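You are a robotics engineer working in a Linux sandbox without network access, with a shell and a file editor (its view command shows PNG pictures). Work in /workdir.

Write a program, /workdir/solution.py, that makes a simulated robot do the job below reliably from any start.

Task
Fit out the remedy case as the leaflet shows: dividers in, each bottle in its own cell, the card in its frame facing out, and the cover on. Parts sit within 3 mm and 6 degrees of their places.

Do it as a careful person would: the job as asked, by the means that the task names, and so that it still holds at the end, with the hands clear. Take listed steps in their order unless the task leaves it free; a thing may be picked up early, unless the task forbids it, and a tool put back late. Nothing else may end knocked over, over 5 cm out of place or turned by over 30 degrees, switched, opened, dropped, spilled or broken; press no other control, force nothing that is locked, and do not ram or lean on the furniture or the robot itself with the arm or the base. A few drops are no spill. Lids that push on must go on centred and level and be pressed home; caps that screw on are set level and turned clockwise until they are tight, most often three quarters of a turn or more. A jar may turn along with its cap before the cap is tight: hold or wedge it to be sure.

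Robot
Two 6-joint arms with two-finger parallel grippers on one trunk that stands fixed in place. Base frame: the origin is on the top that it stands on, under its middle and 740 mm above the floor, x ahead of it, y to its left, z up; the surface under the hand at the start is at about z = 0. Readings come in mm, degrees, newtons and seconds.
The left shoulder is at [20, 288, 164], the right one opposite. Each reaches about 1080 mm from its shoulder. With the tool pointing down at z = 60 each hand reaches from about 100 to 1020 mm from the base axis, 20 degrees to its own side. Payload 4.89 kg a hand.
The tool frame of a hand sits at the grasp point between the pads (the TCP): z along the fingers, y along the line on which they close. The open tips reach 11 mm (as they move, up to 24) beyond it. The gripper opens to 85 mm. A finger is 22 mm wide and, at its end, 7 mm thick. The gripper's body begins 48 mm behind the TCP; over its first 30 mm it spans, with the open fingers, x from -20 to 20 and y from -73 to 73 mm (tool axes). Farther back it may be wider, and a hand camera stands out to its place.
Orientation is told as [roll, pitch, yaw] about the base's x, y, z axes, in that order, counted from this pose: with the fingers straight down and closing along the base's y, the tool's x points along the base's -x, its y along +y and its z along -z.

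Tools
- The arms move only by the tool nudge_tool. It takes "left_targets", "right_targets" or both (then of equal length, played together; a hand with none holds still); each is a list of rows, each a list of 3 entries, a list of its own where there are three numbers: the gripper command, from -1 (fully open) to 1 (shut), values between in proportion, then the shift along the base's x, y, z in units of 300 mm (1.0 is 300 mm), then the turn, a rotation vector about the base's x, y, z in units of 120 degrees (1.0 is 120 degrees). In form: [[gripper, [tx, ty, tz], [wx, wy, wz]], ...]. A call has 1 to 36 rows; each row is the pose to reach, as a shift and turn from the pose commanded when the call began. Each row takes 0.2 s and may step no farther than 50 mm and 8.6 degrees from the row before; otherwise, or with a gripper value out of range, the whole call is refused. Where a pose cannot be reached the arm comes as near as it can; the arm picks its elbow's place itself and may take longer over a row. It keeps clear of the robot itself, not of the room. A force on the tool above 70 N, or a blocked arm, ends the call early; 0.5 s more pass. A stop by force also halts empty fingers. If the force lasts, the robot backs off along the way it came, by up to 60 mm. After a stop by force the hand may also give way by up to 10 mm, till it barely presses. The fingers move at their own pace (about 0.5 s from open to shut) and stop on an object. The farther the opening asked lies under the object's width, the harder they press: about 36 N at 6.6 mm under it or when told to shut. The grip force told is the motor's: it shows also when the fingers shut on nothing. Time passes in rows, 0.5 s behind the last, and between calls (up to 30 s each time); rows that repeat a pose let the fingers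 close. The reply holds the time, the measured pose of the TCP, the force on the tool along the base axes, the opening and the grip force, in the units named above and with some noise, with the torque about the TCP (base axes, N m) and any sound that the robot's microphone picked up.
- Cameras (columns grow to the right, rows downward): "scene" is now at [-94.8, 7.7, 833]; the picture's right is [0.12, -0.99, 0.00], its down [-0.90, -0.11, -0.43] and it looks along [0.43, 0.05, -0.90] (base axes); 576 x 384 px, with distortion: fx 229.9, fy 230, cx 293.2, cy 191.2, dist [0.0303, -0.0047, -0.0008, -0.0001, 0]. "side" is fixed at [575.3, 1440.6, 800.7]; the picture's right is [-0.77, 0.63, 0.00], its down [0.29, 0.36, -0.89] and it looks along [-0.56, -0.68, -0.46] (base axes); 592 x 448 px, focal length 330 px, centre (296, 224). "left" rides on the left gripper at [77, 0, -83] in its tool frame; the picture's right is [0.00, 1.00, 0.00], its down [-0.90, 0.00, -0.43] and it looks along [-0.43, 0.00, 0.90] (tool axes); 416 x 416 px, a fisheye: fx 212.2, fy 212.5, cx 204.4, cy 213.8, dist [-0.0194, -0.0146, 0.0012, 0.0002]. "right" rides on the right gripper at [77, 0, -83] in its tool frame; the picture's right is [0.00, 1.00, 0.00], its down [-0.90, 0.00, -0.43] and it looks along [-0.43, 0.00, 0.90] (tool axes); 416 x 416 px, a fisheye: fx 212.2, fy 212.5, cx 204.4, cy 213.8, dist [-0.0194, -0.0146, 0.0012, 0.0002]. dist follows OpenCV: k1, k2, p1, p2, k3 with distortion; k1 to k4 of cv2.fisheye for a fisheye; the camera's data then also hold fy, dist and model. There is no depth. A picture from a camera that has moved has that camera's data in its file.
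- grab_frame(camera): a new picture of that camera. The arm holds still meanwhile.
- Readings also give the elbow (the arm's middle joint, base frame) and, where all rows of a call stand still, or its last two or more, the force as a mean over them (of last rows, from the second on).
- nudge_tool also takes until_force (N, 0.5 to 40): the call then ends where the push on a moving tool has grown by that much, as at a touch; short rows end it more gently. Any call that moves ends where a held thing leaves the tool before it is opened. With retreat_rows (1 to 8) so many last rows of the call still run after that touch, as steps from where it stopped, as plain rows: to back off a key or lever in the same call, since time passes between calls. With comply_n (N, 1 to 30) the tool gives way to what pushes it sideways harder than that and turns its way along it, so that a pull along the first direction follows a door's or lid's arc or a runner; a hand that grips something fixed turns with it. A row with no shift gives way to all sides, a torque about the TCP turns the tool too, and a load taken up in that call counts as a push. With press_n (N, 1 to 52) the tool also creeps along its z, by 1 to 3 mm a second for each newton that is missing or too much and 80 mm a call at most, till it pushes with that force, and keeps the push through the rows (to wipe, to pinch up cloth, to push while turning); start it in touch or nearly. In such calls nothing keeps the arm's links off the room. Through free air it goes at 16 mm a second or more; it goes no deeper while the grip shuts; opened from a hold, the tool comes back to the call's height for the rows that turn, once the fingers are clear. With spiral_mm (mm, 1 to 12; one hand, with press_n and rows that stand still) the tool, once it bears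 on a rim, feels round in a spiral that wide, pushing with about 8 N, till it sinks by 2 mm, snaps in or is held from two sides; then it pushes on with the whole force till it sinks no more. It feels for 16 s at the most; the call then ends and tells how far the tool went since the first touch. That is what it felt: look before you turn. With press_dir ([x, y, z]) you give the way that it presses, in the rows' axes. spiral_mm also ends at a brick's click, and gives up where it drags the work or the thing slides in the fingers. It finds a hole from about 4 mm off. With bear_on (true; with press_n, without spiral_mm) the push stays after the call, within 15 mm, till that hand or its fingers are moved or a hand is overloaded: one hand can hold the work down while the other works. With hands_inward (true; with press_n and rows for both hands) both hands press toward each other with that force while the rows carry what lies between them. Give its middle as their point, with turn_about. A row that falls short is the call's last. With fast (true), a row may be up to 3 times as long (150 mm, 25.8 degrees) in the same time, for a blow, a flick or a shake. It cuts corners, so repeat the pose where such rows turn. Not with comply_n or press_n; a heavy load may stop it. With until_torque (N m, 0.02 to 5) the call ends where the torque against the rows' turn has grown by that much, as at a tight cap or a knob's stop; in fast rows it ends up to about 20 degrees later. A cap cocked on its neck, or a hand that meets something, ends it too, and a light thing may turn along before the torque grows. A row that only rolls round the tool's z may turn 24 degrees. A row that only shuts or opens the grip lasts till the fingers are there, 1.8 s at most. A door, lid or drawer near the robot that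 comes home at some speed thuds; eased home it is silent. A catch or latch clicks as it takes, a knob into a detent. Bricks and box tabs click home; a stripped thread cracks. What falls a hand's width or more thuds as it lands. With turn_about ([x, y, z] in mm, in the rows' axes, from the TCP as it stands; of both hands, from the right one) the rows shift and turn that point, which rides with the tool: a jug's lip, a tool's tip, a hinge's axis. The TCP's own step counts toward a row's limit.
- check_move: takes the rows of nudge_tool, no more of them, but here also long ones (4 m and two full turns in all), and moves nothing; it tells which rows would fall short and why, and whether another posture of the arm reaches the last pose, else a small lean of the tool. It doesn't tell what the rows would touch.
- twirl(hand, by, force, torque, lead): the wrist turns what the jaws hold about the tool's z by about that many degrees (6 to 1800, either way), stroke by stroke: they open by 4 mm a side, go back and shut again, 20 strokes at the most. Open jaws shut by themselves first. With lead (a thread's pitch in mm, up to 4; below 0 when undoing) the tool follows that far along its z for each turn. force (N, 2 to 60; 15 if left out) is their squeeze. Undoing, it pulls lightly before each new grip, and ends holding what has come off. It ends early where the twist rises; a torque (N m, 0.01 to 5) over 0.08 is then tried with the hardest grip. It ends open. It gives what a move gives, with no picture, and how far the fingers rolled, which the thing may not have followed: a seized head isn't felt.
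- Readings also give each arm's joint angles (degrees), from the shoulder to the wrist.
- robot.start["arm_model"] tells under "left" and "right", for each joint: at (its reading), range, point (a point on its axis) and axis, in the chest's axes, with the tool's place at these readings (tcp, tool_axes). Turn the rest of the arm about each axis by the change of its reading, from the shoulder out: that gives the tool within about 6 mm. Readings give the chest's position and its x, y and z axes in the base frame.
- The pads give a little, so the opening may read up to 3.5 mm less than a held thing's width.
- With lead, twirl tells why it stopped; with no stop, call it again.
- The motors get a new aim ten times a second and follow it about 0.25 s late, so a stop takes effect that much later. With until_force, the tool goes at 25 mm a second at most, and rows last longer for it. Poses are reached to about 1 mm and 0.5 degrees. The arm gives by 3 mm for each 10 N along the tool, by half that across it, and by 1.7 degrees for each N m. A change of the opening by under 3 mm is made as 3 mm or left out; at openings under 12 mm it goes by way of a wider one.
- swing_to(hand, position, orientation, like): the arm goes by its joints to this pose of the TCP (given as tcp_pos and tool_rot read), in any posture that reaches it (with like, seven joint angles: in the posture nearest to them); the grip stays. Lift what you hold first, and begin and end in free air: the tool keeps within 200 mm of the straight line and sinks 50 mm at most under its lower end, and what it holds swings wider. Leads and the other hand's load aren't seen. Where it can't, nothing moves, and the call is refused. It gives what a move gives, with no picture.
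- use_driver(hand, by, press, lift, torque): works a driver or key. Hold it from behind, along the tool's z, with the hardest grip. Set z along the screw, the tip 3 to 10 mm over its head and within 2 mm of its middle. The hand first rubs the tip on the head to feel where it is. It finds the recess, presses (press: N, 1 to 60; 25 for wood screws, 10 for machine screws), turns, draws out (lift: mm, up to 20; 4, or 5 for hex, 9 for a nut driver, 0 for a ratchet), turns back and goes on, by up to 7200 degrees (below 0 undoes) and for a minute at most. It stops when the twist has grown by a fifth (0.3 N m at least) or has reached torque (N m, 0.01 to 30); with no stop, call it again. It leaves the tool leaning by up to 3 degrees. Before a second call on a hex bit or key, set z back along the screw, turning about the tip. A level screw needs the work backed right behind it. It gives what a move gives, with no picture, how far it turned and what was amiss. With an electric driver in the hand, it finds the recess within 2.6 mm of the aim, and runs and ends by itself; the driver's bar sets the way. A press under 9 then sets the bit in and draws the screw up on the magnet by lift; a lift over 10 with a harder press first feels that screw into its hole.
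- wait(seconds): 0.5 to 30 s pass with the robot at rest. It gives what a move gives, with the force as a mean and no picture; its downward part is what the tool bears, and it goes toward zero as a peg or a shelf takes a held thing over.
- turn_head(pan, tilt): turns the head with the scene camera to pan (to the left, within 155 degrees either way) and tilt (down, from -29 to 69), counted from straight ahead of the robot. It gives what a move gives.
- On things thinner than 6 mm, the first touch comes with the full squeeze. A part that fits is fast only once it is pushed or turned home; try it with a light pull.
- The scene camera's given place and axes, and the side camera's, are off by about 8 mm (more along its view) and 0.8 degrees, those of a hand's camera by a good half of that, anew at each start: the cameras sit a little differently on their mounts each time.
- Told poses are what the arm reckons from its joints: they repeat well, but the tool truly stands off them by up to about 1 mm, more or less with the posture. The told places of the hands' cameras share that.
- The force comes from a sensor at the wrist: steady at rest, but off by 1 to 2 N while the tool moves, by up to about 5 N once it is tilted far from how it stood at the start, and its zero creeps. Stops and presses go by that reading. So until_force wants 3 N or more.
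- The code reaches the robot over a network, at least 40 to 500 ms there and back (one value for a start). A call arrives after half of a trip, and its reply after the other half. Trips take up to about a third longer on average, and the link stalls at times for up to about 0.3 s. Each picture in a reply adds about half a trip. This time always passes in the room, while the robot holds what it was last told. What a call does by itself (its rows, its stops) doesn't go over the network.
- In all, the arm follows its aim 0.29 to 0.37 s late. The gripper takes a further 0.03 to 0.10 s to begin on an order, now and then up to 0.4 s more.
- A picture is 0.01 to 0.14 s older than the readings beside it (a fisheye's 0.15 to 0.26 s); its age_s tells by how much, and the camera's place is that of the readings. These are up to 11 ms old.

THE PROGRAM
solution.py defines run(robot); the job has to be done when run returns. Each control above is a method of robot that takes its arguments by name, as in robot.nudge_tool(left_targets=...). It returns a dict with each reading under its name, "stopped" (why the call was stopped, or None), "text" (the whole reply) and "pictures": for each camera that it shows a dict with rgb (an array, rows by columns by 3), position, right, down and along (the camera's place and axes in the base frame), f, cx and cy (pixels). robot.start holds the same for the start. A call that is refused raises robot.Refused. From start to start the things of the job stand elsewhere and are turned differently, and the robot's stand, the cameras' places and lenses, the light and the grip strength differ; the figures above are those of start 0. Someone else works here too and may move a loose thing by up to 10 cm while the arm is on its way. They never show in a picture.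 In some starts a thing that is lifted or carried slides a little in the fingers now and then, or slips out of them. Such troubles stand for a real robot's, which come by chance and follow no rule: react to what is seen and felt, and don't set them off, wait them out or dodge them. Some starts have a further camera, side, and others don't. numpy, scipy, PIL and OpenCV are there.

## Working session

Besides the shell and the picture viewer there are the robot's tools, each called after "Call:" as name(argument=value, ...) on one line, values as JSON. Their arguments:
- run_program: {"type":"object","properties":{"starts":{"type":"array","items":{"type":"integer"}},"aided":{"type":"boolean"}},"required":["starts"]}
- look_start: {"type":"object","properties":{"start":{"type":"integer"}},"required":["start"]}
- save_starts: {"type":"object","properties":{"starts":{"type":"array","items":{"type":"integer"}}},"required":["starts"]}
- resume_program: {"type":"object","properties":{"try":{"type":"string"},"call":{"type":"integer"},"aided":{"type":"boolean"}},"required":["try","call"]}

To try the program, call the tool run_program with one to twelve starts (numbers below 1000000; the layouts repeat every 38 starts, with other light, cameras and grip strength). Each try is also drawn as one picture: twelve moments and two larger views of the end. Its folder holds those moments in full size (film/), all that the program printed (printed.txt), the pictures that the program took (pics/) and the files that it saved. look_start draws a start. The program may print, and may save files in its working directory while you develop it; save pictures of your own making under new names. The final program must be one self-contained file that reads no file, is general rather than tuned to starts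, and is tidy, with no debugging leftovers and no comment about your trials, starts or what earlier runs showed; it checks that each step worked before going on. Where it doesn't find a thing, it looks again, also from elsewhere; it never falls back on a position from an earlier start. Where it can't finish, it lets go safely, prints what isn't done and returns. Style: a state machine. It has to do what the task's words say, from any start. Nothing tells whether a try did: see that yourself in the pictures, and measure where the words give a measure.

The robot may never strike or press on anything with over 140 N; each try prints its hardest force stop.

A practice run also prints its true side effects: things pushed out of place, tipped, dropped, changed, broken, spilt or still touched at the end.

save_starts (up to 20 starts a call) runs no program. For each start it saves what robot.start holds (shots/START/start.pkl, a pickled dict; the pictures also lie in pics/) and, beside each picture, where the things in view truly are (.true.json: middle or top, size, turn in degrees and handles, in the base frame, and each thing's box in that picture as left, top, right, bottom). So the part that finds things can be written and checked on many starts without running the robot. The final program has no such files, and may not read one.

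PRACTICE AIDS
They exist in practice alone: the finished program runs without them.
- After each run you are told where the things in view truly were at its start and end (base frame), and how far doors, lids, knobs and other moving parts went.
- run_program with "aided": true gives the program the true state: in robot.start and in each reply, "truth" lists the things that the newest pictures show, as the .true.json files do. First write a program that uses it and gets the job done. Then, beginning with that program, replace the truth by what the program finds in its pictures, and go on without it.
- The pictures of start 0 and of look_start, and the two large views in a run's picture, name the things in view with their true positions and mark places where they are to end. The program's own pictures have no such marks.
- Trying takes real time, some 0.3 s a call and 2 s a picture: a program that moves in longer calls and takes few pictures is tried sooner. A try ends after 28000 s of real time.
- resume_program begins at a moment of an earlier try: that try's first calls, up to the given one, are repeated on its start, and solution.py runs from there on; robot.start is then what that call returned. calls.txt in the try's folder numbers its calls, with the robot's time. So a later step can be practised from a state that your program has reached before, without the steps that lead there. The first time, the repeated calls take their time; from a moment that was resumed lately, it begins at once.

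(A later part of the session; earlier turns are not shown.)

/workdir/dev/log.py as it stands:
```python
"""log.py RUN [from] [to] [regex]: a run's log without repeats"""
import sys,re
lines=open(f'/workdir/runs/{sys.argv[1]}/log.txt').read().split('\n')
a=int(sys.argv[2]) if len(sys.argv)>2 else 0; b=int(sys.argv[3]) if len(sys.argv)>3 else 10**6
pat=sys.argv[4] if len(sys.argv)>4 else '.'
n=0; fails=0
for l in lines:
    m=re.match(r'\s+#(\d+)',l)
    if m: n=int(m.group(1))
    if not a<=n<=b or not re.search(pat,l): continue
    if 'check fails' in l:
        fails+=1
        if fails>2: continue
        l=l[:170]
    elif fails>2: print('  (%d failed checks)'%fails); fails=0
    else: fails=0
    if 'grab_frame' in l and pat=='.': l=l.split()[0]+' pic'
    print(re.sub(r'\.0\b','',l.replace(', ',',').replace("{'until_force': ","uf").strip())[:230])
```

```bash
cd /workdir; cat src/d_vision.py
```

```text
# ---------------------------------------------------------------- seeing

WORK_X, WORK_Y = (-30.0, 700.0), (-520.0, 640.0)


def on_work_area(point):
    return WORK_X[0] < point[0] < WORK_X[1] and WORK_Y[0] < point[1] < WORK_Y[1]


def ramp(values, start, end):
    return np.clip((values - start) / (end - start), 0, 1)


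def colour_layers(rgb, table_colour):
    """Splits a picture into layers by colour, with the wooden table as the reference for the light."""
    red, green, blue = np.moveaxis(rgb * np.float32([1.0, 0.75, 0.55] / table_colour), -1, 0)
    most, least = np.maximum.reduce([red, green, blue]), np.minimum.reduce([red, green, blue])
    excess = {"red": red - 1.8 * green - 0.2,
              "yellow": np.minimum(2.1 * green - blue - 1.2 * red, 3.0 * (red - 0.8 * green)),
              "green": 2.0 * np.minimum(green - 1.15 * red, green - 1.15 * blue),
              "blue": np.minimum(blue - 1.3 * red, 2.5 * (blue - green))}
    layers = {name: 0.7 * np.maximum(values, 0) for name, values in excess.items()}
    layers.update({"is " + name: ramp((values - 0.05) / (most + 0.3), 0.0, 0.12) for name, values in excess.items()})
    layers["is white"] = ramp(least, 0.6, 1.1) * ramp(least / (most + 0.01), 0.6, 0.75)
    layers["is dark"] = ramp(most, 0.9, 0.5)
    layers["pale"] = np.sqrt(np.maximum(0.62 * red + 0.72 * green - 0.3 * blue, 0) + 0.05)
    redness = (red - green) / (red + green + 0.1) - 0.5 * (green - blue) / (green + blue + 0.1)
    layers["walnut"] = cv2.GaussianBlur(5 * np.clip(redness, 0.03, 0.15), None, 1.0)
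    return layers


class View:
    """One picture of a hand camera. `camera` is its pose: x right, y down, z along the view."""

    def __init__(self, picture, camera, screens, table_colour):
        self.rgb = np.asarray(picture["rgb"], np.float32)
        self.focal = np.array([picture["f"], picture.get("fy", picture["f"])], float)
        self.centre = np.array([picture["cx"], picture["cy"]], float)
        self.distortion = np.array(picture["dist"], float)
        self.camera, self.screens = camera, screens
        self.layers = colour_layers(self.rgb, table_colour)

    @property
    def origin(self):
        return self.camera[:3, 3]

    def behind(self, screens):
        """The same view, knowing of further things (body, pose) that may hide others."""
        view = copy.copy(self)
        view.screens = self.screens + screens
        return view

    def lens(self, angle):
        return np.polyval(np.r_[self.distortion[::-1], 1], angle ** 2)

    def project(self, points, camera=None):
        camera = self.camera if camera is None else camera
        local = (np.asarray(points, float) - camera[:3, 3]) @ camera[:3, :3]
        radius = np.hypot(local[..., 0], local[..., 1]) + 1e-9
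        angle = np.minimum(np.arctan2(radius, local[..., 2]), 1.4)
        return local[..., :2] * (angle * self.lens(angle) / radius)[..., None] * self.focal + self.centre

    def rays(self, pixels):
        plane = (np.asarray(pixels, float) - self.centre) / self.focal
        angle = bent = np.minimum(norm(plane, axis=-1), 1.2)
        for _ in range(6):
            angle = bent / self.lens(angle)
        local = np.concatenate([unit(plane) * np.sin(angle)[..., None], np.cos(angle)[..., None]], -1)
        return local @ self.camera[:3, :3].T

    def on_plane(self, pixels, z):
        rays = self.rays(pixels)
        return self.origin + rays * ((z - self.origin[2]) / np.minimum(rays[..., 2], -1e-3))[..., None]

    def sample(self, layer, pixels):
        grid = np.float32(pixels).reshape(-1, pixels.shape[-2], 2)
        values = cv2.remap(self.layers[layer], grid, None, cv2.INTER_CUBIC, borderMode=cv2.BORDER_REPLICATE)
        return values.reshape(pixels.shape[:-1])

    def shows(self, points):
        """Which points lie inside the picture with nothing known in front of them."""
        pixels = self.project(points)
        seen = (norm(pixels - self.centre, axis=1) < 218) & (pixels > 5).all(1)
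        seen &= (pixels < np.array(self.rgb.shape[1::-1]) - 6).all(1)
        for body, pose in self.screens:
            back = inv(pose)
            origin = apply(back, self.origin)
            seen[seen] = body.cast(origin, apply(back, points[seen]) - origin)[0] > 0.99
        return seen

    def from_above(self, layer, z, xs, ys):
        """A layer laid out on the level plane at height z, and where it is valid."""
        points = np.stack(np.broadcast_arrays(xs[None, :], ys[:, None], z), -1)
        coarse = points[::3, ::3]
        seen = self.shows(coarse.reshape(-1, 3)).reshape(coarse.shape[:2])
        return self.sample(layer, self.project(points)), cv2.resize(np.float32(seen), points.shape[1::-1]) > 0.99

    def mean_over(self, layer, points):
        """The mean of a layer over those of the points that are in view, and their share."""
        seen = self.shows(points)
        return float(self.sample(layer, self.project(points)) @ seen / (seen.sum() + 1e-9)), seen.mean()


def match_edges(view, model, pose, search):
    """Looks for a model's outlines within `search` pixels of where they should appear.

    Gives the model's points, the pixels found, the normals in the picture and the edges' strengths.
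    """
    origin = apply(inv(pose), view.origin)
    points, directions = model.outline(origin)
    rays = points - origin
    keep = (model.cast(origin, rays)[0] > 0.995) & (norm(np.cross(unit(rays), directions), axis=1) > 0.25)
    keep[keep] = view.shows(apply(pose, points[keep]))
    points, directions, rays = points[keep], directions[keep], rays[keep]
    aside = unit(np.cross(rays, directions)) * 0.003 * norm(rays, axis=1, keepdims=True)
    (reach_a, tone_a), (reach_b, tone_b) = model.cast(origin, rays + aside), model.cast(origin, rays - aside)
    keep = (abs(tone_a - tone_b) >= 1.5) & (np.minimum(reach_a, reach_b) < 1.05)
    if not keep.any():
        return np.empty((0, 3)), np.empty((0, 2)), np.empty((0, 2)), np.empty(0)
    points, directions, to_bright = points[keep], directions[keep], (aside * np.sign(tone_a - tone_b)[:, None])[keep]
    pixels = view.project(apply(pose, points))
    tangents = unit(view.project(apply(pose, points + directions * 0.1)) - pixels)
    normals = tangents[:, ::-1] * [1, -1]
    normals *= np.sign(((view.project(apply(pose, points + to_bright)) - pixels) * normals).sum(1))[:, None]
    distinct = np.unique(np.round(np.c_[pixels / 2, normals]), axis=0, return_index=True)[1]
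    points, pixels, tangents, normals = points[distinct], pixels[distinct], tangents[distinct], normals[distinct]

    steps = np.arange(-search - 1.5, search + 1.51, 0.25)
    lines = pixels[:, None] + steps[None, :, None] * normals[:, None]
    profile = np.mean([view.sample(model.layer, lines + side * tangents[:, None]) for side in (-1, 0, 1)], 0)
    slope = 4 * ndimage.gaussian_filter1d(profile, 2.5, axis=1, order=1, mode="nearest")
    inner = slope[:, 1:-1]
    is_peak = (inner >= slope[:, :-2]) & (inner > slope[:, 2:]) & (abs(steps[1:-1]) <= search)
    best = (is_peak * inner * np.exp(-0.5 * (steps[1:-1] / search) ** 2)).argmax(1)
    rows = np.arange(len(points))
    before, peak, after = slope[rows, best], slope[rows, best + 1], slope[rows, best + 2]
    offset = steps[best + 1] + 0.25 * np.clip((after - before) / (4 * peak - 2 * before - 2 * after + 1e-9), -1, 1)
    return points, pixels + offset[:, None] * normals, normals, np.maximum(peak, 0) * is_peak[rows, best]


@dataclass
class Fit:
    pose: np.ndarray
    quality: float       # the share of the outline that was found
    count: int           # the number of points on the outline that are in view
    mount: np.ndarray    # the correction of the camera's place on the hand

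    @property
    def merit(self):
        return self.quality * self.count / (self.count + 15)


ON_TABLE = (30, 30, 0, 0, 0, 20)


def fit_model(views, models, pose, freedom=ON_TABLE, searches=(6, 3, 2), mount_freedom=(0,) * 6):
    """Moves a thing until the outlines of its models agree with the pictures.

    `freedom` tells how far the pose may be off along and about its own axes, `mount_freedom` the
    same for the camera on the hand. The last unknown is how much bright areas spread in a picture.
    """
    spread = np.r_[freedom, mount_freedom, 0.5]
    free, values = spread > 0, np.zeros(13)
    for search in searches:
        matches = []
        for view, model in itertools.product(views, models):
            corrected = view.behind([])
            corrected.camera = view.camera @ small_move(values[6:12])
            matches.append((view, *match_edges(corrected, model, pose @ small_move(values), search)))
        strengths = np.concatenate([match[4] for match in matches])
        if len(strengths) < 8:
            return Fit(pose, 0.0, len(strengths), np.eye(4))

        def misses(guess):
            values[free] = guess
            moved, mount = pose @ small_move(values), small_move(values[6:12])
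            return values[12] + np.concatenate([
                ((view.project(apply(moved, points), view.camera @ mount) - found) * normals).sum(1)
                for view, points, found, normals, _ in matches])

        def costs(guess):
            miss, scale = misses(guess), max(search / 5, 0.5)
            softened = np.sign(miss) * scale * np.sqrt(np.log1p((miss / scale) ** 2))
            return np.r_[softened * np.clip(strengths / 0.06, 0, 1), guess / spread[free]]

        miss = misses(least_squares(costs, values[free], max_nfev=12).x)
    quality = float(np.mean((abs(miss) < 1.0) * np.clip(strengths / 0.04, 0, 1)))
    return Fit(pose @ small_move(values), quality, len(miss), small_move(values[6:12]))


def best_fit(views, models, guesses, freedom=ON_TABLE, searches=(6, 3, 2)):
    fits = [fit_model(views, models, guess, freedom, searches) for guess in guesses]
    return max(fits, key=lambda fit: fit.merit, default=Fit(None, 0.0, 0, np.eye(4)))


def guess_by_bars(views, bars, z, count, yaws=range(0, 360, 3)):
    """Poses at which bright level bars (x0, x1, y0, y1) at height z match the pictures best."""
    cell = 2.5
    origins = np.array([view.origin for view in views])
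    xs, ys = (np.arange(max(low - 100, centres.min() - 330), min(high + 100, centres.max() + 330), cell)
              for (low, high), centres in zip((WORK_X, WORK_Y), origins.T))
    total, weights = np.zeros((2, len(ys), len(xs)), np.float32)
    for view in views:
        plane, seen = view.from_above("pale", z, xs, ys)
        ridges = np.tanh((cv2.GaussianBlur(plane, None, 0.8) - cv2.GaussianBlur(plane, None, 3.5)) / 0.08)
        offset = np.hypot(xs[None, :] - view.origin[0], ys[:, None] - view.origin[1])
        weight = np.float32(seen / (1 + (offset / 200) ** 4))
        total, weights = total + ridges * weight, weights + weight
    ridges = total / (weights + 0.03)
    half = int(np.abs(bars).max() * 1.42 / cell) + 1
    dots = np.concatenate([np.linspace([x0, y0, 0], [x1, y1, 0], 80) for x0, x1, y0, y1 in bars])
    found = []
    for yaw in yaws:
        pattern = np.zeros((2 * half + 1, 2 * half + 1), np.float32)
        columns, rows = (np.round(apply(frame(yaw=yaw), dots)[:, :2] / cell).astype(int) + half).T
        pattern[rows, columns] = 1
        scores = cv2.filter2D(ridges, -1, pattern / pattern.sum(), borderType=cv2.BORDER_CONSTANT)
        row, column = np.unravel_index(scores.argmax(), scores.shape)
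        found.append((scores[row, column], xs[column], ys[row], yaw))
    chosen = []
    for _, x, y, yaw in sorted(found, reverse=True):
        if all(np.hypot(x - other[0], y - other[1]) > 15 or abs(wrap(yaw - other[2])) > 12 for other in chosen):
            chosen.append((x, y, yaw))
    return [frame(x, y, 0, yaw) for x, y, yaw in chosen[:count]]


def grid_points(xs, ys, zs):
    return np.array(list(itertools.product(xs, ys, zs)), float)


def guess_case(views):
    """Poses at which the pale liner of the case may be; they may be off by a half turn."""
    ring = [(-88, 88, side * 66, side * 66) for side in (-1, 1)] + [(side * 88, side * 88, -66, 66) for side in (-1, 1)]
    return guess_by_bars(views, ring, LINER_Z - 4, 3, range(0, 180, 3))


def find_cover(views, cover, z, allowed):
    """Finds the cover with its rim at height z by its knob, the one yellow disc that all views show there."""
    disc = grid_points((-7, 0, 7), (-7, 0, 7), (0,))

    def yellowness(place):
        means, shares = np.array([view.mean_over("is yellow", place + disc) for view in views]).T
        return means @ shares / (shares.sum() + 1)

    spots = [view.on_plane(centre, z + KNOB_TOP) for view in views for centre in blob_centres(view, "yellow", 25)]
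    knob = max(filter(allowed, spots), key=yellowness, default=None)
    if knob is None:
        return Fit(None, 0.0, 0, np.eye(4))
    corners = np.array([(96, 74, 0), (-96, 74, 0), (-96, -74, 0), (96, -74, 0)])
    sides = np.linspace(corners, np.roll(corners, 1, 0), 24, axis=1)[:, 2:-2]

    def contrast(pose):
        within, beyond = (apply(raised(pose, COVER_HEIGHT), sides * scale) for scale in (0.95, 1.05))
        total = 0.0
        for view, layer in itertools.product(views, ("pale", "walnut")):
            steps = view.sample(layer, view.project(within)) - view.sample(layer, view.project(beyond))
            total += abs((np.tanh(steps / 0.15) * view.shows(beyond.reshape(-1, 3)).reshape(4, -1)).sum(1)).sum()
        return total

    guesses = sorted((frame(*knob[:2], z, yaw) for yaw in range(0, 180, 3)), key=contrast)
    return best_fit(views, cover.looks, guesses[-3:])


def find_leaflet(views):
    """The pose of the leaflet's board, by the white along its foot and its sides."""
    def border(inset):
        half = LEAFLET_WIDTH / 2 - inset
        corners = [(0, -half, 150), (0, -half, inset), (0, half, inset), (0, half, 150)]
        return np.concatenate([np.linspace(start, end, 12) for start, end in zip(corners, corners[1:])])

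    places = grid_points(range(440, 760, 8), range(-400, 500, 15), (0,))
    scores = np.zeros(len(places))
    for view, (inset, sign) in itertools.product(views, ((10, 1), (-10, -1))):
        points = places[:, None] + apply(frame(pitch=LEAFLET_LEAN), border(inset))
        scores += sign * view.sample("is white", view.project(points)).sum(1)
    return frame(*places[scores.argmax()], pitch=LEAFLET_LEAN)


def blob_centres(view, colour, least_area=5):
    mask = np.uint8(view.layers["is " + colour] > 0.6)
    _, _, stats, centres = cv2.connectedComponentsWithStats(mask)
    return [centre for centre, area in zip(centres[1:], stats[1:, cv2.CC_STAT_AREA]) if area >= least_area]


def match_bottle(view, body, pose, reach):
    """Compares a drawing of a bottle with the picture, shifted by up to `reach` pixels.

    Gives the agreement (about 1 at most), the number of pixels compared and the best shift.
    """
    corners = view.project(apply(pose, grid_points((-18, 18), (-18, 18), (0, body.tops.max()))))
    low = np.maximum(corners.min(0).astype(int) - 3, reach)
    high = np.minimum(corners.max(0).astype(int) + 4, np.array(view.rgb.shape[1::-1]) - reach)
    if (high - low < 6).any():
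        return 0.0, 0, np.zeros(2)
    pixels = np.stack(np.meshgrid(np.arange(low[0], high[0]), np.arange(low[1], high[1])), -1)
    rays = view.rays(pixels.reshape(-1, 2))
    distance, tone = body.cast(apply(inv(pose), view.origin), rays @ pose[:3, :3])
    hit = np.isfinite(distance)
    seen = hit.copy()
    seen[hit] = view.shows(view.origin + rays[hit] * distance[hit, None])
    if seen.sum() < max(25, 0.35 * hit.sum()):
        return 0.0, 0, np.zeros(2)
    hit, seen, tone = (values.reshape(pixels.shape[:2]) for values in (hit, seen, tone))
    window = np.s_[low[1] - reach:high[1] + reach, low[0] - reach:high[0] + reach]
    tinted, white, dark = (view.layers["is " + name][window] for name in (body.layer, "white", "dark"))
    regions = [(seen & (tone == COLLAR), 2 * tinted - 1),
               (seen & (tone == LABEL), 2 * np.maximum(tinted, 0.85 * white) - 1),
               (seen & (tone == DARK), dark * (1 - tinted) - 0.7 * tinted - white),
               (seen & (tone == BULB), 2.5 * (dark * (1.5 - tinted) - 0.5 - 0.5 * white)),
               (seen & (tone == WHITE), 1.5 * (2 * white - 1)),
               (ndimage.binary_dilation(hit, iterations=3) & ~ndimage.binary_dilation(hit), -tinted)]
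    scores = sum(cv2.matchTemplate(layer, np.float32(mask), cv2.TM_CCORR) for mask, layer in regions)
    row, column = np.unravel_index(scores.argmax(), scores.shape)
    return float(scores[row, column] / seen.sum()), int(seen.sum()), np.array([column, row]) - reach


def slide_bottle(view, body, pose, reaches=(10, 4, 2)):
    """Slides a bottle over the table to where it matches the picture best; a lying one is turned as well."""
    agreement = 0.0
    for reach in reaches:
        middle = apply(pose, [0, 0, 45])
        turns = (0, -1.5 * reach, 1.5 * reach) if is_lying(pose) else (0,)
        options = [frame(*middle, turn) @ shifted(pose, -middle) for turn in turns]
        (agreement, area, shift), pose = max(((match_bottle(view, body, option, reach), option) for option in options),
                                             key=lambda match: match[0][0])
        if not area:
            break
        pose = shifted(pose, view.on_plane(view.project(middle) + shift, middle[2]) - middle)
    return agreement, pose


def guess_bottle(view, body, pixel, may_lie):
    """The poses that a bottle may have if its label or its collar shows at the pixel."""
    poses = [frame(*view.on_plane(pixel, z)[:2]) for z in (25, 68)]
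    if may_lie:
        lying = [frame(*view.on_plane(pixel, body.radii[0]), yaw, pitch=90) @ frame(z=-z)
                 for yaw in range(0, 360, 30) for z in (25, 68)]
        poses += heapq.nlargest(1, lying, key=lambda pose: match_bottle(view, body, pose, 8)[0])
    return poses


def spot_bottles(views, colour, kinds, allowed, least_rating=2.0, may_lie=False):
    """Finds bottles of a colour at allowed places on the table: {kind: pose}."""
    bodies = {kind: Lathe(PROFILES[kind], colour) for kind in kinds}
    guesses = []
    for view, kind in itertools.product(views, kinds):
        def is_plausible(place):
            return allowed(place) and norm(place[:2] - view.origin[:2]) < 280

        for centre in blob_centres(view, colour):
            for guess in guess_bottle(view, bodies[kind], centre, may_lie and is_plausible(view.on_plane(centre, 17))):
                known = any(kind == other_kind and norm(guess - other) < 6 for other_kind, other in guesses)
                if is_plausible(guess[:3, 3]) and not known:
                    agreement, pose = slide_bottle(view, bodies[kind], guess, (8, 3))
                    if agreement > 0.25 and allowed(pose[:3, 3]):
                        guesses.append((kind, pose))
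    rated = []
    for kind, pose in guesses:
        near = [view for view in views if norm(pose[:2, 3] - view.origin[:2]) < 330]
        agreements, areas = np.array([match_bottle(view, bodies[kind], pose, 1)[:2] for view in near] + [(0, 0)]).T
        rated.append((np.maximum(agreements, 0) ** 2 @ areas / (areas.sum() + 150) ** 0.5, kind, pose))
    sites = []
    for rating, kind, pose in sorted(rated, key=lambda entry: -entry[0]):
        site = next((site for site in sites if gap_between(site["centre"], pose) < 30), None)
        if site is None:
            sites.append(site := {"centre": pose})
        site.setdefault(kind, (rating, pose))
    ratings = np.array([[site.get(kind, (0,))[0] for site in sites] for kind in kinds])
    pairs = zip(*linear_sum_assignment(ratings, maximize=True))
    return {kinds[row]: sites[column][kinds[row]][1] for row, column in pairs if ratings[row, column] > least_rating}
```

```bash
cd /workdir; ls dev; cat dev/build.py dev/lib.py dev/drop.py dev/drop2.py dev/sumry.py dev/errs.py dev/ed.py
```

```text
base.py
build.py
corr0L.npy
drop.py
drop2.py
e1.py
e2.py
e3.py
e4.py
e5.py
ed.py
errs.py
events.py
exp1.py
geo.py
lib.py
log.py
mounts.pkl
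rel.py
show.py
sumry.py
t1.py
t10.py
t11.py
t12.py
t13.py
t14.py
t15.py
t16.py
t17.py
t18.py
t19.py
t2.py
t20.py
t21.py
t22.py
t23.py
t24.py
t25.py
t26.py
t27.py
t28.py
t29.py
t3.py
t30.py
t31.py
t32.py
t33.py
t34.py
t35.py
t36.py
t37.py
t4.py
t5.py
t6.py
t7.py
t8.py
t9.py
tail.py
"""build.py clean | dev [stop=NAME] [resume=RUN:CALL] [code=...]"""
import glob,sys,pickle
src=''.join(open(f).read() for f in sorted(glob.glob('/workdir/src/[a-y]_*.py')))
if sys.argv[1]!='clean':
    opts=''
    for a in sys.argv[2:]:
        k,v=a.split('=',1)
        if k=='stop': opts+=f'STOP_AFTER = {v!r}\n'
        if k=='code': opts+=open(v).read()+'\n'
        if k=='resume':
            run,call=v.split(':'); rec,states=pickle.load(open(f'/workdir/runs/{run}/rec.pkl','rb'))
            st=[s for s in states if s[0]==int(call)][-1]; print('resume at',st[:2])
            opts+=f'RESUME = {st!r}\nRESUME_START = { {k:v for k,v in rec[0][2].items() if k in ("arm_model","chest position","chest axes")}!r}\n'
    src+=open('/workdir/dev/tail.py').read().replace('#OPTIONS',opts)
open('/workdir/solution.py','w').write(src)
compile(src,'solution.py','exec')
import glob,pickle,sys,time,json,os
import numpy as np
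np.set_printoptions(precision=2,suppress=True,linewidth=200)
_src=''.join(open(f).read() for f in sorted(glob.glob('/workdir/src/[a-y]_*.py')))
open('/tmp/whole.py','w').write(_src); sys.path.insert(0,'/tmp')
from whole import *
from PIL import Image
def load(f): return pickle.load(open(f,'rb'))
def save(im,f): Image.fromarray(np.ascontiguousarray(np.clip(im,0,255).astype(np.uint8))).save(f)
def tile(ims,cols):
    ims=[i if i.ndim==3 else np.dstack([i]*3) for i in ims]
    h=max(i.shape[0] for i in ims); w=max(i.shape[1] for i in ims)
    M=np.zeros((h*((len(ims)+cols-1)//cols),w*cols,3),np.uint8)
    for j,i in enumerate(ims): M[(j//cols)*h:(j//cols)*h+i.shape[0],(j%cols)*w:(j%cols)*w+i.shape[1]]=np.clip(i,0,255)
    return M
def campose(d):
    c=np.eye(4); u,_,vt=np.linalg.svd(np.array([d['right'],d['down'],d['along']],float).T); c[:3,:3]=u@vt; c[:3,3]=d['position']; return c
def dataview(s,n,mount=None):
    m=load(f'/workdir/runs/008_start{s}/meta.pkl'); d=load(f'/workdir/runs/008_start{s}/{n}.pkl')
    h,(p,R),o=m['reads'][n]; tool=np.eye(4); tool[:3,:3]=R@np.diag([-1.,1,-1]); tool[:3,3]=p
    bias=np.mean([np.array(load(f'/workdir/runs/008_start{s}/{k}.pkl')['position'])-r[1][0]-r[1][1]@[77,0,-82.6] for k,r in m['reads'].items() if r[0]==h],0)
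    c=shifted(campose(d),-bias)
    return View(d,c if mount is None else c@mount,[(finger_screen(o),tool)],np.mean([np.median(load(f'/workdir/runs/008_start{s}/{n[0]}_s{i}.pkl')['rgb'][40:220,90:326].reshape(-1,3),0) for i in (0,1)],0))
def truth(s): return load(f'/workdir/runs/008_start{s}/meta.pkl')['truth']
def truecase(s):
    t=truth(s)[0]; return frame(*t['centre'][:2],0,t['yaw'])@frame(0,4)
def xyy(T): return np.array([T[0,3],T[1,3],yaw_of(T)])
def six(T): return np.r_[T[:3,3],Rotation.from_matrix(T[:3,:3]).as_rotvec(degrees=True)]
def overlay(v,solid,pose,k=4,size=None,pad=14):
    pts,found,n,st=match_edges(v,solid,pose,2)
    im=cv2.resize(v.rgb,None,fx=k,fy=k,interpolation=cv2.INTER_CUBIC); im=np.clip(im*(200/np.percentile(im,99)),0,255).astype(np.uint8)
    px=v.project(apply(pose,pts))
    for p,q,s in zip(px,found,st):
        ok=s>0.03 and norm(p-q)<1
        cv2.circle(im,tuple(np.round((p+0.5)*k-0.5).astype(int)),1,(0,255,255) if ok else (255,0,255),-1)
    c=v.project(pose[None,:3,3]) if not len(px) else px
    a=np.maximum((c.min(0)-pad)*k,0).astype(int); b=((c.max(0)+pad)*k).astype(int)
    return np.rot90(im[a[1]:b[1],a[0]:b[0]],2)
STARTS=[1,3,5,14,16,20,22,23,24,35]
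import whole
class Run:
    """a recorded dev run"""
    def __init__(s,name):
        s.dir=f'/workdir/runs/{name}'; s.rec,s.states=load(s.dir+'/rec.pkl')
    def state(s,n): return pickle.loads([x for x in s.states if x[0]<n][-1][2])
    def after(s,n): return pickle.loads([x for x in s.states if x[0]>=n][0][2])
    def rgb(s,n): return cv2.imread(s.dir+'/p%04d.png'%n)[...,::-1]
    def job(s,n,after=False):
        """the job as at the state in which call n was made, with the arms' readings of then"""
        class R: start=s.rec[0][2]; Refused=Exception
        job=Job(R()); st=s.after(n) if after else s.state(n)
        for p,d in zip(job.scene.parts,st['parts']): vars(p).update({k:v for k,v in d.items() if k in ('pose','fitted','tries','in_rack','origin')})
        vars(job.scene).update(st['scene'])
        for a,d in zip(job.arms,st['arms']): vars(a).update(d)
        job.arm=job.arms[st['arm']]; job.part=job.scene.parts[st['part']] if st['part'] is not None else None
        vars(job).update(st['job'])
        last=[r for r in s.rec[:n+1] if r[2] and 'left_tcp_pos' in r[2]][-1][2]
        for a in job.arms: a.read(last); a.aim=a.pose
        return job
    def view(s,n,job=None):
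        job=job or s.job(n); cam=s.rec[n][1]['camera']; arm=job.arms[cam=='right']
        if arm.table_colour is None:
            st=s.after(n)['arms'][cam=='right']; arm.table_colour,arm.mount,arm.camera_offsets=st['table_colour'],st['mount'],st['camera_offsets']
        pic=dict(s.rec[n][2]['pictures'][cam],rgb=s.rgb(n))
        class R:
            def grab_frame(self,camera): return {'pictures':{cam:pic}}
        arm.robot=R(); return arm.look()
    def truth(s,n): return [r for r in s.rec[:n+1] if r[2] and 'truth' in r[2]][-1][2]['truth']
def big(rgb,k=2): return np.rot90(cv2.resize(np.ascontiguousarray(rgb),None,fx=k,fy=k,interpolation=cv2.INTER_CUBIC),2)
def joined(first,second,n):
    """a resumed run with the calls of the run that it came from"""
    a,b=Run(first),Run(second); b.rec=a.rec[:n+1]+b.rec[1:]; return b
# test hook: lets some parts fall, to practise the recovery
_DROP = {"long divider 1": 70, "short divider 2": 100, "red dropper bottle": 80, "yellow spray bottle": 80, "card": 60}
_lift = Job.lift
def _dropping_lift(self, extra=0):
    h = _DROP.pop(self.part.name, None)
    if h is None: return _lift(self, extra)
    arm = self.arm
    arm.follow([raised(arm.aim, h)], 15)
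    if self.part.is_bottle:
        pose = arm.aim @ frame(pitch=25 if arm.posture(arm.aim)[0] > 500 else -25)
        if arm.can_follow([pose]): arm.follow([pose])
    arm.set_opening(self.part.width + 6); arm.follow([raised(arm.aim, 60)]); arm.set_opening(0)
    _log("     DROPPED", self.part.name, [(t["centre"], t["tilt"]) for t in arm.robot.grab_frame(camera=arm.name)["truth"] if t["tilt"] > 2])
Job.lift = _dropping_lift
# test hook: lets some parts fall, to practise the recovery
_DROP = {"red dropper bottle": 80, "green dropper bottle": 70, "yellow spray bottle": 80, "green pill bottle": 80, "card": 70}
_lift = Job.lift
def _dropping_lift(self, extra=0):
    h = _DROP.pop(self.part.name, None)
    if h is None: return _lift(self, extra)
    arm = self.arm
    arm.follow([raised(arm.aim, h)], 15)
    if self.part.is_bottle:
        pose = arm.aim @ frame(pitch=25 if arm.posture(arm.aim)[0] > 500 else -25)
        if arm.can_follow([pose]): arm.follow([pose])
    arm.set_opening(self.part.width + 6); arm.follow([raised(arm.aim, 60)]); arm.set_opening(0)
    _log("     DROPPED", self.part.name, [(t["centre"], t["tilt"]) for t in arm.robot.grab_frame(camera=arm.name)["truth"] if t["tilt"] > 2])
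Job.lift = _dropping_lift
"""sumry.py RUN...: one line a part"""
import sys,re
for run in sys.argv[1:]:
    print('==',run); cur=None; out=[]
    n=0
    for l in open(f'/workdir/runs/{run}/log.txt'):
        m=re.match(r'\s+#(\d+)',l)
        if m: n=int(m.group(1))
        m=re.match(r'([A-Z_]+) ?(.*)',l)
        if m and m.group(1)!='CHOOSE':
            if m.group(2)!=cur: cur=m.group(2); out.append('\n%s #%d:'%(''.join(w[:3] for w in cur.split()[:3] if w!='bottle'),n))
            out.append(' '+m.group(1)[:2])
        elif 'STOP' in l: out.append('(%s)'%re.search(r'pos \[[^,]*,[^,]*, ([^\]]*)\]',l).group(1))
        elif 'TRUTH' in l and 'case' not in l:
            m=re.search(r'TRUTH (\w+).*?\[(.*?)\].*?\[(.*?)\].*tilt (.*)',l); a,b=eval(m.group(2)),eval(m.group(3))
            if a[2]<53 and b[2]<53: out.append(' <%s %d,%d t%s>'%(m.group(1),b[0]-a[0],b[1]-a[1],m.group(4)))
        elif 'Error' in l or 'REFUSED' in l: out.append(' !'+l.strip()[:100])
    print(''.join(out).strip())
"""errs.py RUNNO: where the bottles truly stand in their cells at the end (aided runs)"""
import sys; sys.path.insert(0,'/workdir/dev')
from lib import *
NAMES='yarrow arnica valerian nettle sage chamomile hawthorn juniper skullcap fennel'.split()
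def case_of(tr):
    """the case's pose from the dividers' and its own told places"""
    c=[t for t in tr if 'remedy' in t['name']][0]; T=frame(*c['centre'][:2],0,c['yaw'])@frame(0,4)
    return T
def errors(r,n):
    seen={}
    for x in r.rec[:n+1]:
        if x[2] and 'truth' in x[2]:
            for t in x[2]['truth']: seen[t['name'].split()[0] if 'bottle' in t['name'] else t['name']]=t
    T=case_of(list(seen.values())); job=r.job(n)
    if job.scene.case is not None and abs(wrap(yaw_of(job.scene.case)-yaw_of(T)))<1: T=frame(*T[:2,3],0,yaw_of(job.scene.case))
    homes=[p.home[:2,3] for p in job.scene.parts if p.is_bottle]
    return {nm:apply(inv(T),seen[nm]['centre'])[:2]-h for nm,h in zip(NAMES,homes) if nm in seen}
if __name__=='__main__':
    for d in sorted(glob.glob(f'/workdir/runs/{sys.argv[1]}_start*'),key=lambda d:int(d.split('start')[1])):
        r=Run(os.path.basename(d)); e=errors(r,len(r.rec)-1)
        print(d.split('start')[1],' '.join('%.1f'%norm(v) if norm(v)<20 else '-' for v in e.values()))
class Ed:
    def __init__(s,name): s.p='/workdir/src/'+name; s.s=open(s.p).read()
    def sub(s,old,new):
        assert s.s.count(old)==1,(s.s.count(old),old); s.s=s.s.replace(old,new); return s
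    def between(s,a,b,new):
        assert s.s.count(a)==1,(s.s.count(a),a); i=s.s.index(a); j=s.s.index(b,i) if b else len(s.s); s.s=s.s[:i]+new+s.s[j:]; return s
    def save(s): open(s.p,'w').write(s.s)
```

```bash
cd /workdir; cat dev/tail.py; ls start0/pics; python3 dev/sumry.py $(ls runs | grep ^023) | grep -Ev '^[a-z0-9]+ #[0-9]+: AP GR CA IN(\([0-9.]+\))+ RE CH$|#0: SU$' | cut -c1-260
```

```text
# ======================================================== development only
import pickle, sys, time, traceback, warnings
warnings.filterwarnings("ignore", "Gimbal")
_LOG = open("log.txt", "w")
_REC = []
def _log(*a):
    _LOG.write(" ".join(str(x) for x in a) + "\n"); _LOG.flush()
def _six(T):
    if T is None: return None
    return np.round(np.r_[T[:3, 3], Rotation.from_matrix(T[:3, :3]).as_euler("xyz", degrees=True)], 1).tolist()
class _Spy:
    def __init__(s, robot):
        s.r, s.start, s.Refused, s.n, s.job, s.truth = robot, robot.start, robot.Refused, 0, None, {}
        _REC.append(("start", {}, {k: v for k, v in robot.start.items() if k != "pictures"}))
    def __getattr__(s, name):
        def call(**kw):
            s.n += 1
            try:
                reply = getattr(s.r, name)(**kw)
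            except s.r.Refused as e:
                _log("  #%d %s REFUSED %s" % (s.n, name, e)); _REC.append((name, kw, None)); raise
            lean = {k: v for k, v in reply.items() if k != "pictures"}
            if reply.get("pictures"):
                lean["pictures"] = {c: {k: v for k, v in p.items() if k != "rgb"} for c, p in reply["pictures"].items()}
                for c, p in reply["pictures"].items():
                    cv2.imwrite("p%04d.png" % s.n, np.ascontiguousarray(p["rgb"][..., ::-1]))
            _REC.append((name, kw, lean))
            h = "left" if "left_targets" in kw else "right"
            if name == "nudge_tool":
                extra = {k: v for k, v in kw.items() if "targets" not in k}
                _log("  #%d %.0fs %s rows %d %s pos %s rot %s F %s T %s w %s %s" % (s.n, reply["time_s"], h[0], len(kw[h + "_targets"]), extra or "", reply[h + "_tcp_pos"], reply[h + "_tool_rot"],
                     reply[h + "_contact_force"], reply[h + "_wrist_torque"], reply[h + "_grip_width"], ("STOP " + reply["stopped"]) if reply["stopped"] else ""),
                     *["%s=%s" % (k, v) for k, v in reply.items() if "sound" in k or "heard" in k or "micro" in k])
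            elif name == "check_move":
                if any("short" in k for k in reply): _log("  #%d check fails: %s" % (s.n, reply["text"][:300].replace("\n", " ")))
            else:
                _log("  #%d %s" % (s.n, name))
            if name == "grab_frame" and "truth" in reply and s.job and s.job.holding:
                a = s.job.arm; near = min(reply["truth"], key=lambda t: norm(apply(a.pose, [0, 0, -30]) - t["centre"]))
                if norm(apply(inv(a.pose), near["centre"])[:2]) < 25: _log("     held", near["name"][:14], np.round(apply(inv(a.pose), near["centre"]), 1).tolist(), "tilt", near["tilt"])
            if "truth" in reply:
                for i, t in enumerate(reply["truth"]):
                    if "divider" in t["name"]: continue
                    old = s.truth.get(t["name"])
                    own = s.job and s.job.holding and norm(s.job.arm.pose[:2, 3] - t["centre"][:2]) < 40 and t["centre"][2] > 30 and "case" not in t["name"]
                    if old and not own and norm(np.subtract(old["centre"], t["centre"])) > 1.8:
                        _log("     TRUTH %s %s yaw %s -> %s yaw %s tilt %s" % (t["name"], old["centre"], old["yaw"], t["centre"], t["yaw"], t["tilt"]))
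                    s.truth[t["name"]] = t
            return reply
        return call
_fit_model = fit_model
def fit_model(views, models, pose, *a, **k):
    fit = _fit_model(views, models, pose, *a, **k)
    f = sys._getframe(1)
    while f.f_code.co_name in ("<listcomp>", "best_fit", "fit_case", "<genexpr>"): f = f.f_back
    _log("     fit %s q %.2f n %d at %s moved %s" % (f.f_code.co_name, fit.quality, fit.count, _six(fit.pose), _six(inv(pose) @ fit.pose)))
    return fit
def _trace(name):
    inner = getattr(Job, name)
    def outer(self):
        t = time.process_time()
        _log("%s %s" % (name.upper(), self.part.name if self.part and name != "choose" else ""))
        _STATES.append((self.arm.robot.n, name, pickle.dumps(_state(self))))
        step = inner(self)
        if time.process_time() - t > 6: _log("     cpu %.1f" % (time.process_time() - t))
        if name == "check" and STOP_AFTER and self.part.name == STOP_AFTER: return Step.DONE
        return step
    setattr(Job, name, outer)
_STATES = []
def _state(job):
    sc = job.scene
    return dict(parts=[{k: v for k, v in vars(p).items() if k not in ("looks", "body", "boxes")} for p in sc.parts],
                scene={k: v for k, v in vars(sc).items() if k not in ("parts", "card", "cover", "bottles")},
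                arms=[{k: v for k, v in vars(a).items() if k != "robot"} for a in job.arms], arm=job.arms.index(job.arm),
                part=sc.parts.index(job.part) if job.part else None,
                job={k: v for k, v in vars(job).items() if k not in ("arms", "arm", "scene", "part")})
def _restore(job, st):
    for p, d in zip(job.scene.parts, st["parts"]): vars(p).update({k: v for k, v in d.items() if k in ("pose", "fitted", "tries", "in_rack", "origin") or k not in vars(p)})
    vars(job.scene).update(st["scene"])
    for a, d in zip(job.arms, st["arms"]): vars(a).update(d)
    job.arm = job.arms[st["arm"]]; job.part = job.scene.parts[st["part"]] if st["part"] is not None else None
    vars(job).update(st["job"])
for _s in Step:
    if _s is not Step.DONE: _trace(_s.name.lower())
STOP_AFTER = None
RESUME = None
#OPTIONS
def run(robot):
    t0 = time.time(); job = None
    if RESUME:
        n, name, blob = RESUME
        robot.start.update({k: v for k, v in RESUME_START.items() if k not in robot.start})
    spy = _Spy(robot)
    try:
        job = spy.job = Job(spy)
        if RESUME:
            spy.n = n; _restore(job, pickle.loads(blob)); step = Step[name.upper()]
            while step is not Step.DONE: step = getattr(job, step.name.lower())()
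        else:
            job.run()
    except Exception:
        _log(traceback.format_exc()); print(traceback.format_exc()[-600:])
    pickle.dump((_REC, _STATES), open("rec.pkl", "wb"))
    print("calls", spy.n, "real %.0f cpu %.0f" % (time.time() - t0, time.process_time()), "tries", "".join(str(min(p.tries, 9)) for p in job.scene.parts))
000_left.json
000_left.png
000_right.json
000_right.png
000_scene.json
000_scene.png
000_side.json
000_side.png
== 023_start1
shodiv3 #148: AP GR CA IN(84.8) CA IN(84.9) CA IN(84.8) CA IN(84.7)(63.5)(63.7)(63.6) CA IN(83.5) CA IN(83.6) CA IN(83.6) CA IN(83.5) SE(41.5) SE FI
== 023_start14
reddro #196: AP GR CA RE SE AP GR CA IN(92.4) RE CH
gredro #296: AP GR CA RE SE AP GR CA IN(92.8) RE CH
yelspr #379: AP GR CA RE SE AP GR CA IN(95.2) RE CH
grepil #496: AP GR CA RE SE AP GR SE(78.5) AP GR CA IN(86.6) RE CH
car #612: IN AP GR CA RE SE AP GR CA IN(90.8) RE CH
 #726: FI
== 023_start2
reddro #173: AP GR CA RE SE AP GR CA IN(94.3) RE CH
gredro #271: AP GR CA RE SE AP GR CA IN(92.9) RE CH
yelspr #350: AP GR CA RE SE AP GR CA IN(95.5) RE CH
grepil #466: AP GR CA RE SE AP SE AP SE AP SE AP SE AP SE AP SE FI
== 023_start21
reddro #178: AP GR CA RE SE AP GR CA IN(92.9) RE CH
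gredro #275: AP GR CA RE SE AP GR CA IN(92.5) RE CH
yelspr #354: AP GR CA RE SE AP GR CA IN(95.0) RE CH
grepil #467: AP GR CA RE SE AP SE AP SE AP SE AP SE AP SE AP SE FI
== 023_start31
reddro #173: AP GR CA RE SE AP GR CA IN(93.0) RE CH
gredro #278: AP GR CA RE SE AP GR CA IN(93.4) RE CH
yelspr #359: AP GR CA RE SE AP GR CA IN(95.3) RE CH
grepil #465: AP GR CA RE SE AP GR CA IN(86.5) RE CH
car #559: IN AP GR CA RE SE AP GR CA IN(89.1)(84.9)(85.0)(84.9) RE CH
cov #657: AP AP GR CA IN(154.5)(146.3) RE CH
 #687: FI
== 023_start33
reddro #173: AP GR CA RE SE AP GR CA IN(92.8) RE CH
gredro #267: AP GR CA RE SE AP GR CA IN(93.2) RE CH
yelspr #338: AP GR CA RE SE AP GR CA IN(95.1) RE CH
grepil #451: AP GR CA RE SE AP GR SE(82.7) AP GR CA IN(87.1) RE CH
car #561: IN AP GR CA RE SE AP GR CA IN(89.2) RE CH
cov #652: AP GR CA(181.0) RE SE AP GR CA IN(154.5)(146.5) RE CH
 #718: FI
== 023_start34
reddro #173: AP GR CA RE SE AP GR CA IN(92.5) RE CH
gredro #271: AP GR CA RE SE AP GR CA IN(92.5) RE CH
yelspr #352: AP GR CA RE SE AP GR CA IN(95.6) RE CH
grepil #465: AP GR CA RE SE AP GR SE(80.8) AP GR CA IN(86.4) RE CH
car #577: IN AP GR CA RE SE AP GR CA IN(89.9) RE CH
 #695: FI
== 023_start5
reddro #173: AP GR CA RE SE AP GR CA IN(92.9) RE CH
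gredro #267: AP GR CA RE SE AP GR CA IN(93.5) RE CH
yelspr #346: AP GR CA RE SE AP GR CA IN(95.1) RE CH
grepil #459: AP GR CA RE SE AP GR SE(81.2) AP GR CA IN(86.8) RE CH
car #579: IN AP GR CA RE SE AP GR CA IN(88.8) RE CH
cov #671: AP GR CA(166.6) RE SE AP GR CA(214.8) RE SE AP GR CA IN(154.6)(146.6) RE CH
 #776: FI
```

View /workdir/start0/pics/000_side.png

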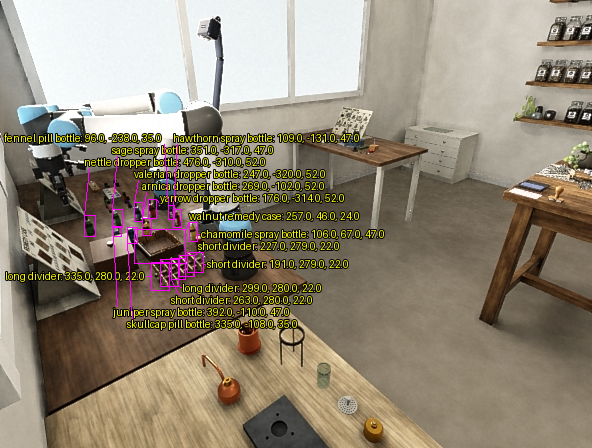

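```bash
cd /workdir; python3 dev/log.py 023_start1 140 185 | cut -c1-240 | head -90
```

```text
#140 pic
held short divider [1.6,-1,-22.5] tilt 0
fit see_hold q 0.73 n 139 at [262.6,156.8,52.7,-0,0.1,179.1] moved [-0,0.4,-0,0,0,-0.1]
fit see_case q 0.87 n 720 at [264.1,200.9,0,0,0,-90.8] moved [-0.1,0.2,0,0,0,-0]
#141 302s l rows 2  pos [270.6,157.8,90.2] rot [-0.1,22,-0.2] F [-1.8,1.1,-2.5] T [-0.13,-0.12,0.1] w 4
#142 310s l rows 36 uf8} pos [269.9,157.6,77.4] rot [-0.1,21.4,-0.2] F [-1.9,-0.3,-1.8] T [-0.23,-0.11,0.14] w 4
#143 316s l rows 22 uf8} pos [268.1,158.4,72.8] rot [-0.2,23.9,-0.2] F [-0.9,1.6,-2.9] T [-0.19,-0.12,0.12] w 4
TRUTH walnut remedy case [260,201,24] yaw -90 -> [258,202,24] yaw -91 tilt 0
#144 317s l rows 2  pos [267.9,158.4,73.6] rot [-0.2,23.9,-0.2] F [-0.9,1.5,-2.7] T [-0.16,-0.03,0.11] w 4
#145 323s l rows 26 uf14} pos [268.6,158.2,45.4] rot [-0.1,24,-0.2] F [-0.6,-1,-1.2] T [-0.19,-0.03,0.13] w 4 STOP stopped in row 24 (left hand): the force on the tool changed by as much as was asked; the commanded pose now lies o
RELEASE short divider 2
#146 324s l rows 3  pos [267.9,159,45.5] rot [0,24,-0.2] F [-1.7,1.3,-2.1] T [-0.13,-0.11,0.12] w 16.8
#147 326s l rows 6  pos [268,159.8,159.6] rot [0,24,-0.2] F [-2,1.4,-2.5] T [-0.16,-0.13,0.08] w 16.8
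CHECK short divider 2
#148 pic
fit see_case q 0.85 n 719 at [261.3,200.9,0,0,0,-91] moved [0,-0.7,0,0,0,-0.2]
fit offset_in_case q 1.00 n 108 at [260.6,157.1,8,0,0,-1] moved [-0,0.2,0,0,0,-0]
CHOOSE
APPROACH short divider 3
#149 check fails: left hand would fall short: row 14 (row 14: the arm would meet the robot's body; short by 12 mm and 0 degrees; another posture of the arm reaches
#152 332s l rows 16  pos [450,285.4,599.8] rot [0.2,0,0] F [0,0.2,-1] T [-0.05,-0.02,0.02] w 16.8
#154 340s r rows 31  pos [272.1,437.6,159.4] rot [0.1,-9.8,75.3] F [0.1,0.6,-1.2] T [-0.08,0.02,-0.01] w 85.2
#155 342s r rows 3  pos [272.3,437.5,159.4] rot [0.1,-9.8,75.3] F [-0.2,0.7,-1.1] T [-0.07,-0.01,-0.02] w 20.8
#156 pic
fit see_rack q 0.97 n 138 at [343.1,422.7,0,0,0,-104.3] moved [-0.3,0.3,0,0,0,0.5]
fit see_part q 1.00 n 98 at [273.4,440.7,6,0,0,-104.3] moved [-0.2,0.1,0,0,0,-0]
GRASP short divider 3
#157 344s r rows 5  pos [272.6,438.4,71.6] rot [0.1,-9.8,75.8] F [-0.7,0.6,-0.6] T [-0.07,-0.09,-0.01] w 20.8
#158 346s r rows 7 uf6} pos [272.5,438.3,42.9] rot [0.1,-9.8,75.8] F [-0.7,0.3,-0.4] T [-0.05,-0.08,-0.02] w 20.8
#159 348s r rows 3  pos [272.5,438.3,43] rot [0.1,-9.8,75.8] F [-0.7,0.3,-0.4] T [-0.04,-0.09,-0.03] w 4
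#160 pic
held short divider [-0.9,0.1,-21.2] tilt 0
fit see_hold q 0.78 n 124 at [272.6,440.5,6,-0.1,-0.2,-104.2] moved [0.6,-0.4,0,-0,0,0]
CARRY short divider 3
#161 351s r rows 10  pos [272.2,438,166.9] rot [0.1,-9.8,75.8] F [-0.4,-0.1,-1.2] T [0.02,-0.06,-0.01] w 4
#162 check fails: left hand would fall short: row 4,5,6,7,8,9,10,11,12,13,14 (row 4: the arm would meet the other arm; short by 31 mm and 4 degrees; anoth
#163 check fails: left hand would fall short: row 4,5,6,7,8,9,10,11,12,13,14 (row 4: the arm would meet the other arm; short by 59 mm and 9 degrees; anoth
  (8 failed checks)
#171 359s r rows 14  pos [274,244.1,167.1] rot [0.1,-9.9,-0.9] F [-0.4,0,-0.5] T [-0.01,-0.02,0.01] w 4
#172 pic
held short divider [-1.7,-0.1,-21.1] tilt 0
fit see_case q 0.90 n 949 at [261.4,201.6,0,0,0,-90.5] moved [-0.7,0,0,0,0,0.5]
INSERT short divider 3
#174 361s r rows 3  pos [259.6,289.6,98.7] rot [0,-10.2,-0.5] F [0.1,-0.1,-0.3] T [0.01,0.04,-0.01] w 4
#175 365s r rows 19 uf14} pos [259.7,289.5,84.8] rot [0,-10.2,-0.5] F [-0.2,0.1,0.7] T [-0.02,0.02,0.03] w 4 STOP stopped in row 16 (right hand): the force on the tool changed by as much as was asked; the commanded pose now lies o
#176 367s r rows 6  pos [259.1,245.1,90] rot [-0.2,-9.8,-0.4] F [0.3,0.1,-0.7] T [-0.03,0.07,0] w 4
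#177 pic
held short divider [-1.7,-0,-21] tilt 1
fit see_hold q 0.76 n 129 at [261.7,245.1,53.2,0.2,-0.4,179.7] moved [-0.5,0.2,0,0,0,0.1]
fit see_case q 0.77 n 825 at [261.3,201.5,0,0,0,-90.5] moved [0.1,-0.1,0,0,0,-0]
#178 369s r rows 2  pos [258.9,245,89.8] rot [0,-12.1,-1] F [0.1,0.1,-0.7] T [-0.02,0.05,0.02] w 4
#179 377s r rows 36 uf8} pos [257.8,245.1,76.2] rot [-0.3,-12.9,-0.5] F [0.3,0,0] T [-0.01,0.09,0.01] w 4
#180 379s r rows 22 uf8} pos [257.6,245.6,76] rot [-0.4,-12.9,-0.5] F [0.9,-2.1,0.4] T [-0.07,0.04,0.02] w 4
CARRY short divider 3
#181 382s r rows 8  pos [257.8,246.2,166.6] rot [-0.3,-12.9,-0.5] F [0.2,-0.3,-0.8] T [0.03,0.03,0] w 4
#182 check fails: left hand would fall short: row 2,3,4,5,6,7,8,9,10,11,12,13,14 (row 2: the arm would meet the other arm; short by 17 mm and 2 degrees;
#183 check fails: left hand would fall short: row 2,3,4,5,6,7,8,9,10,11,12,13,14 (row 2: the arm would meet the other arm; short by 19 mm and 3 degrees;
```

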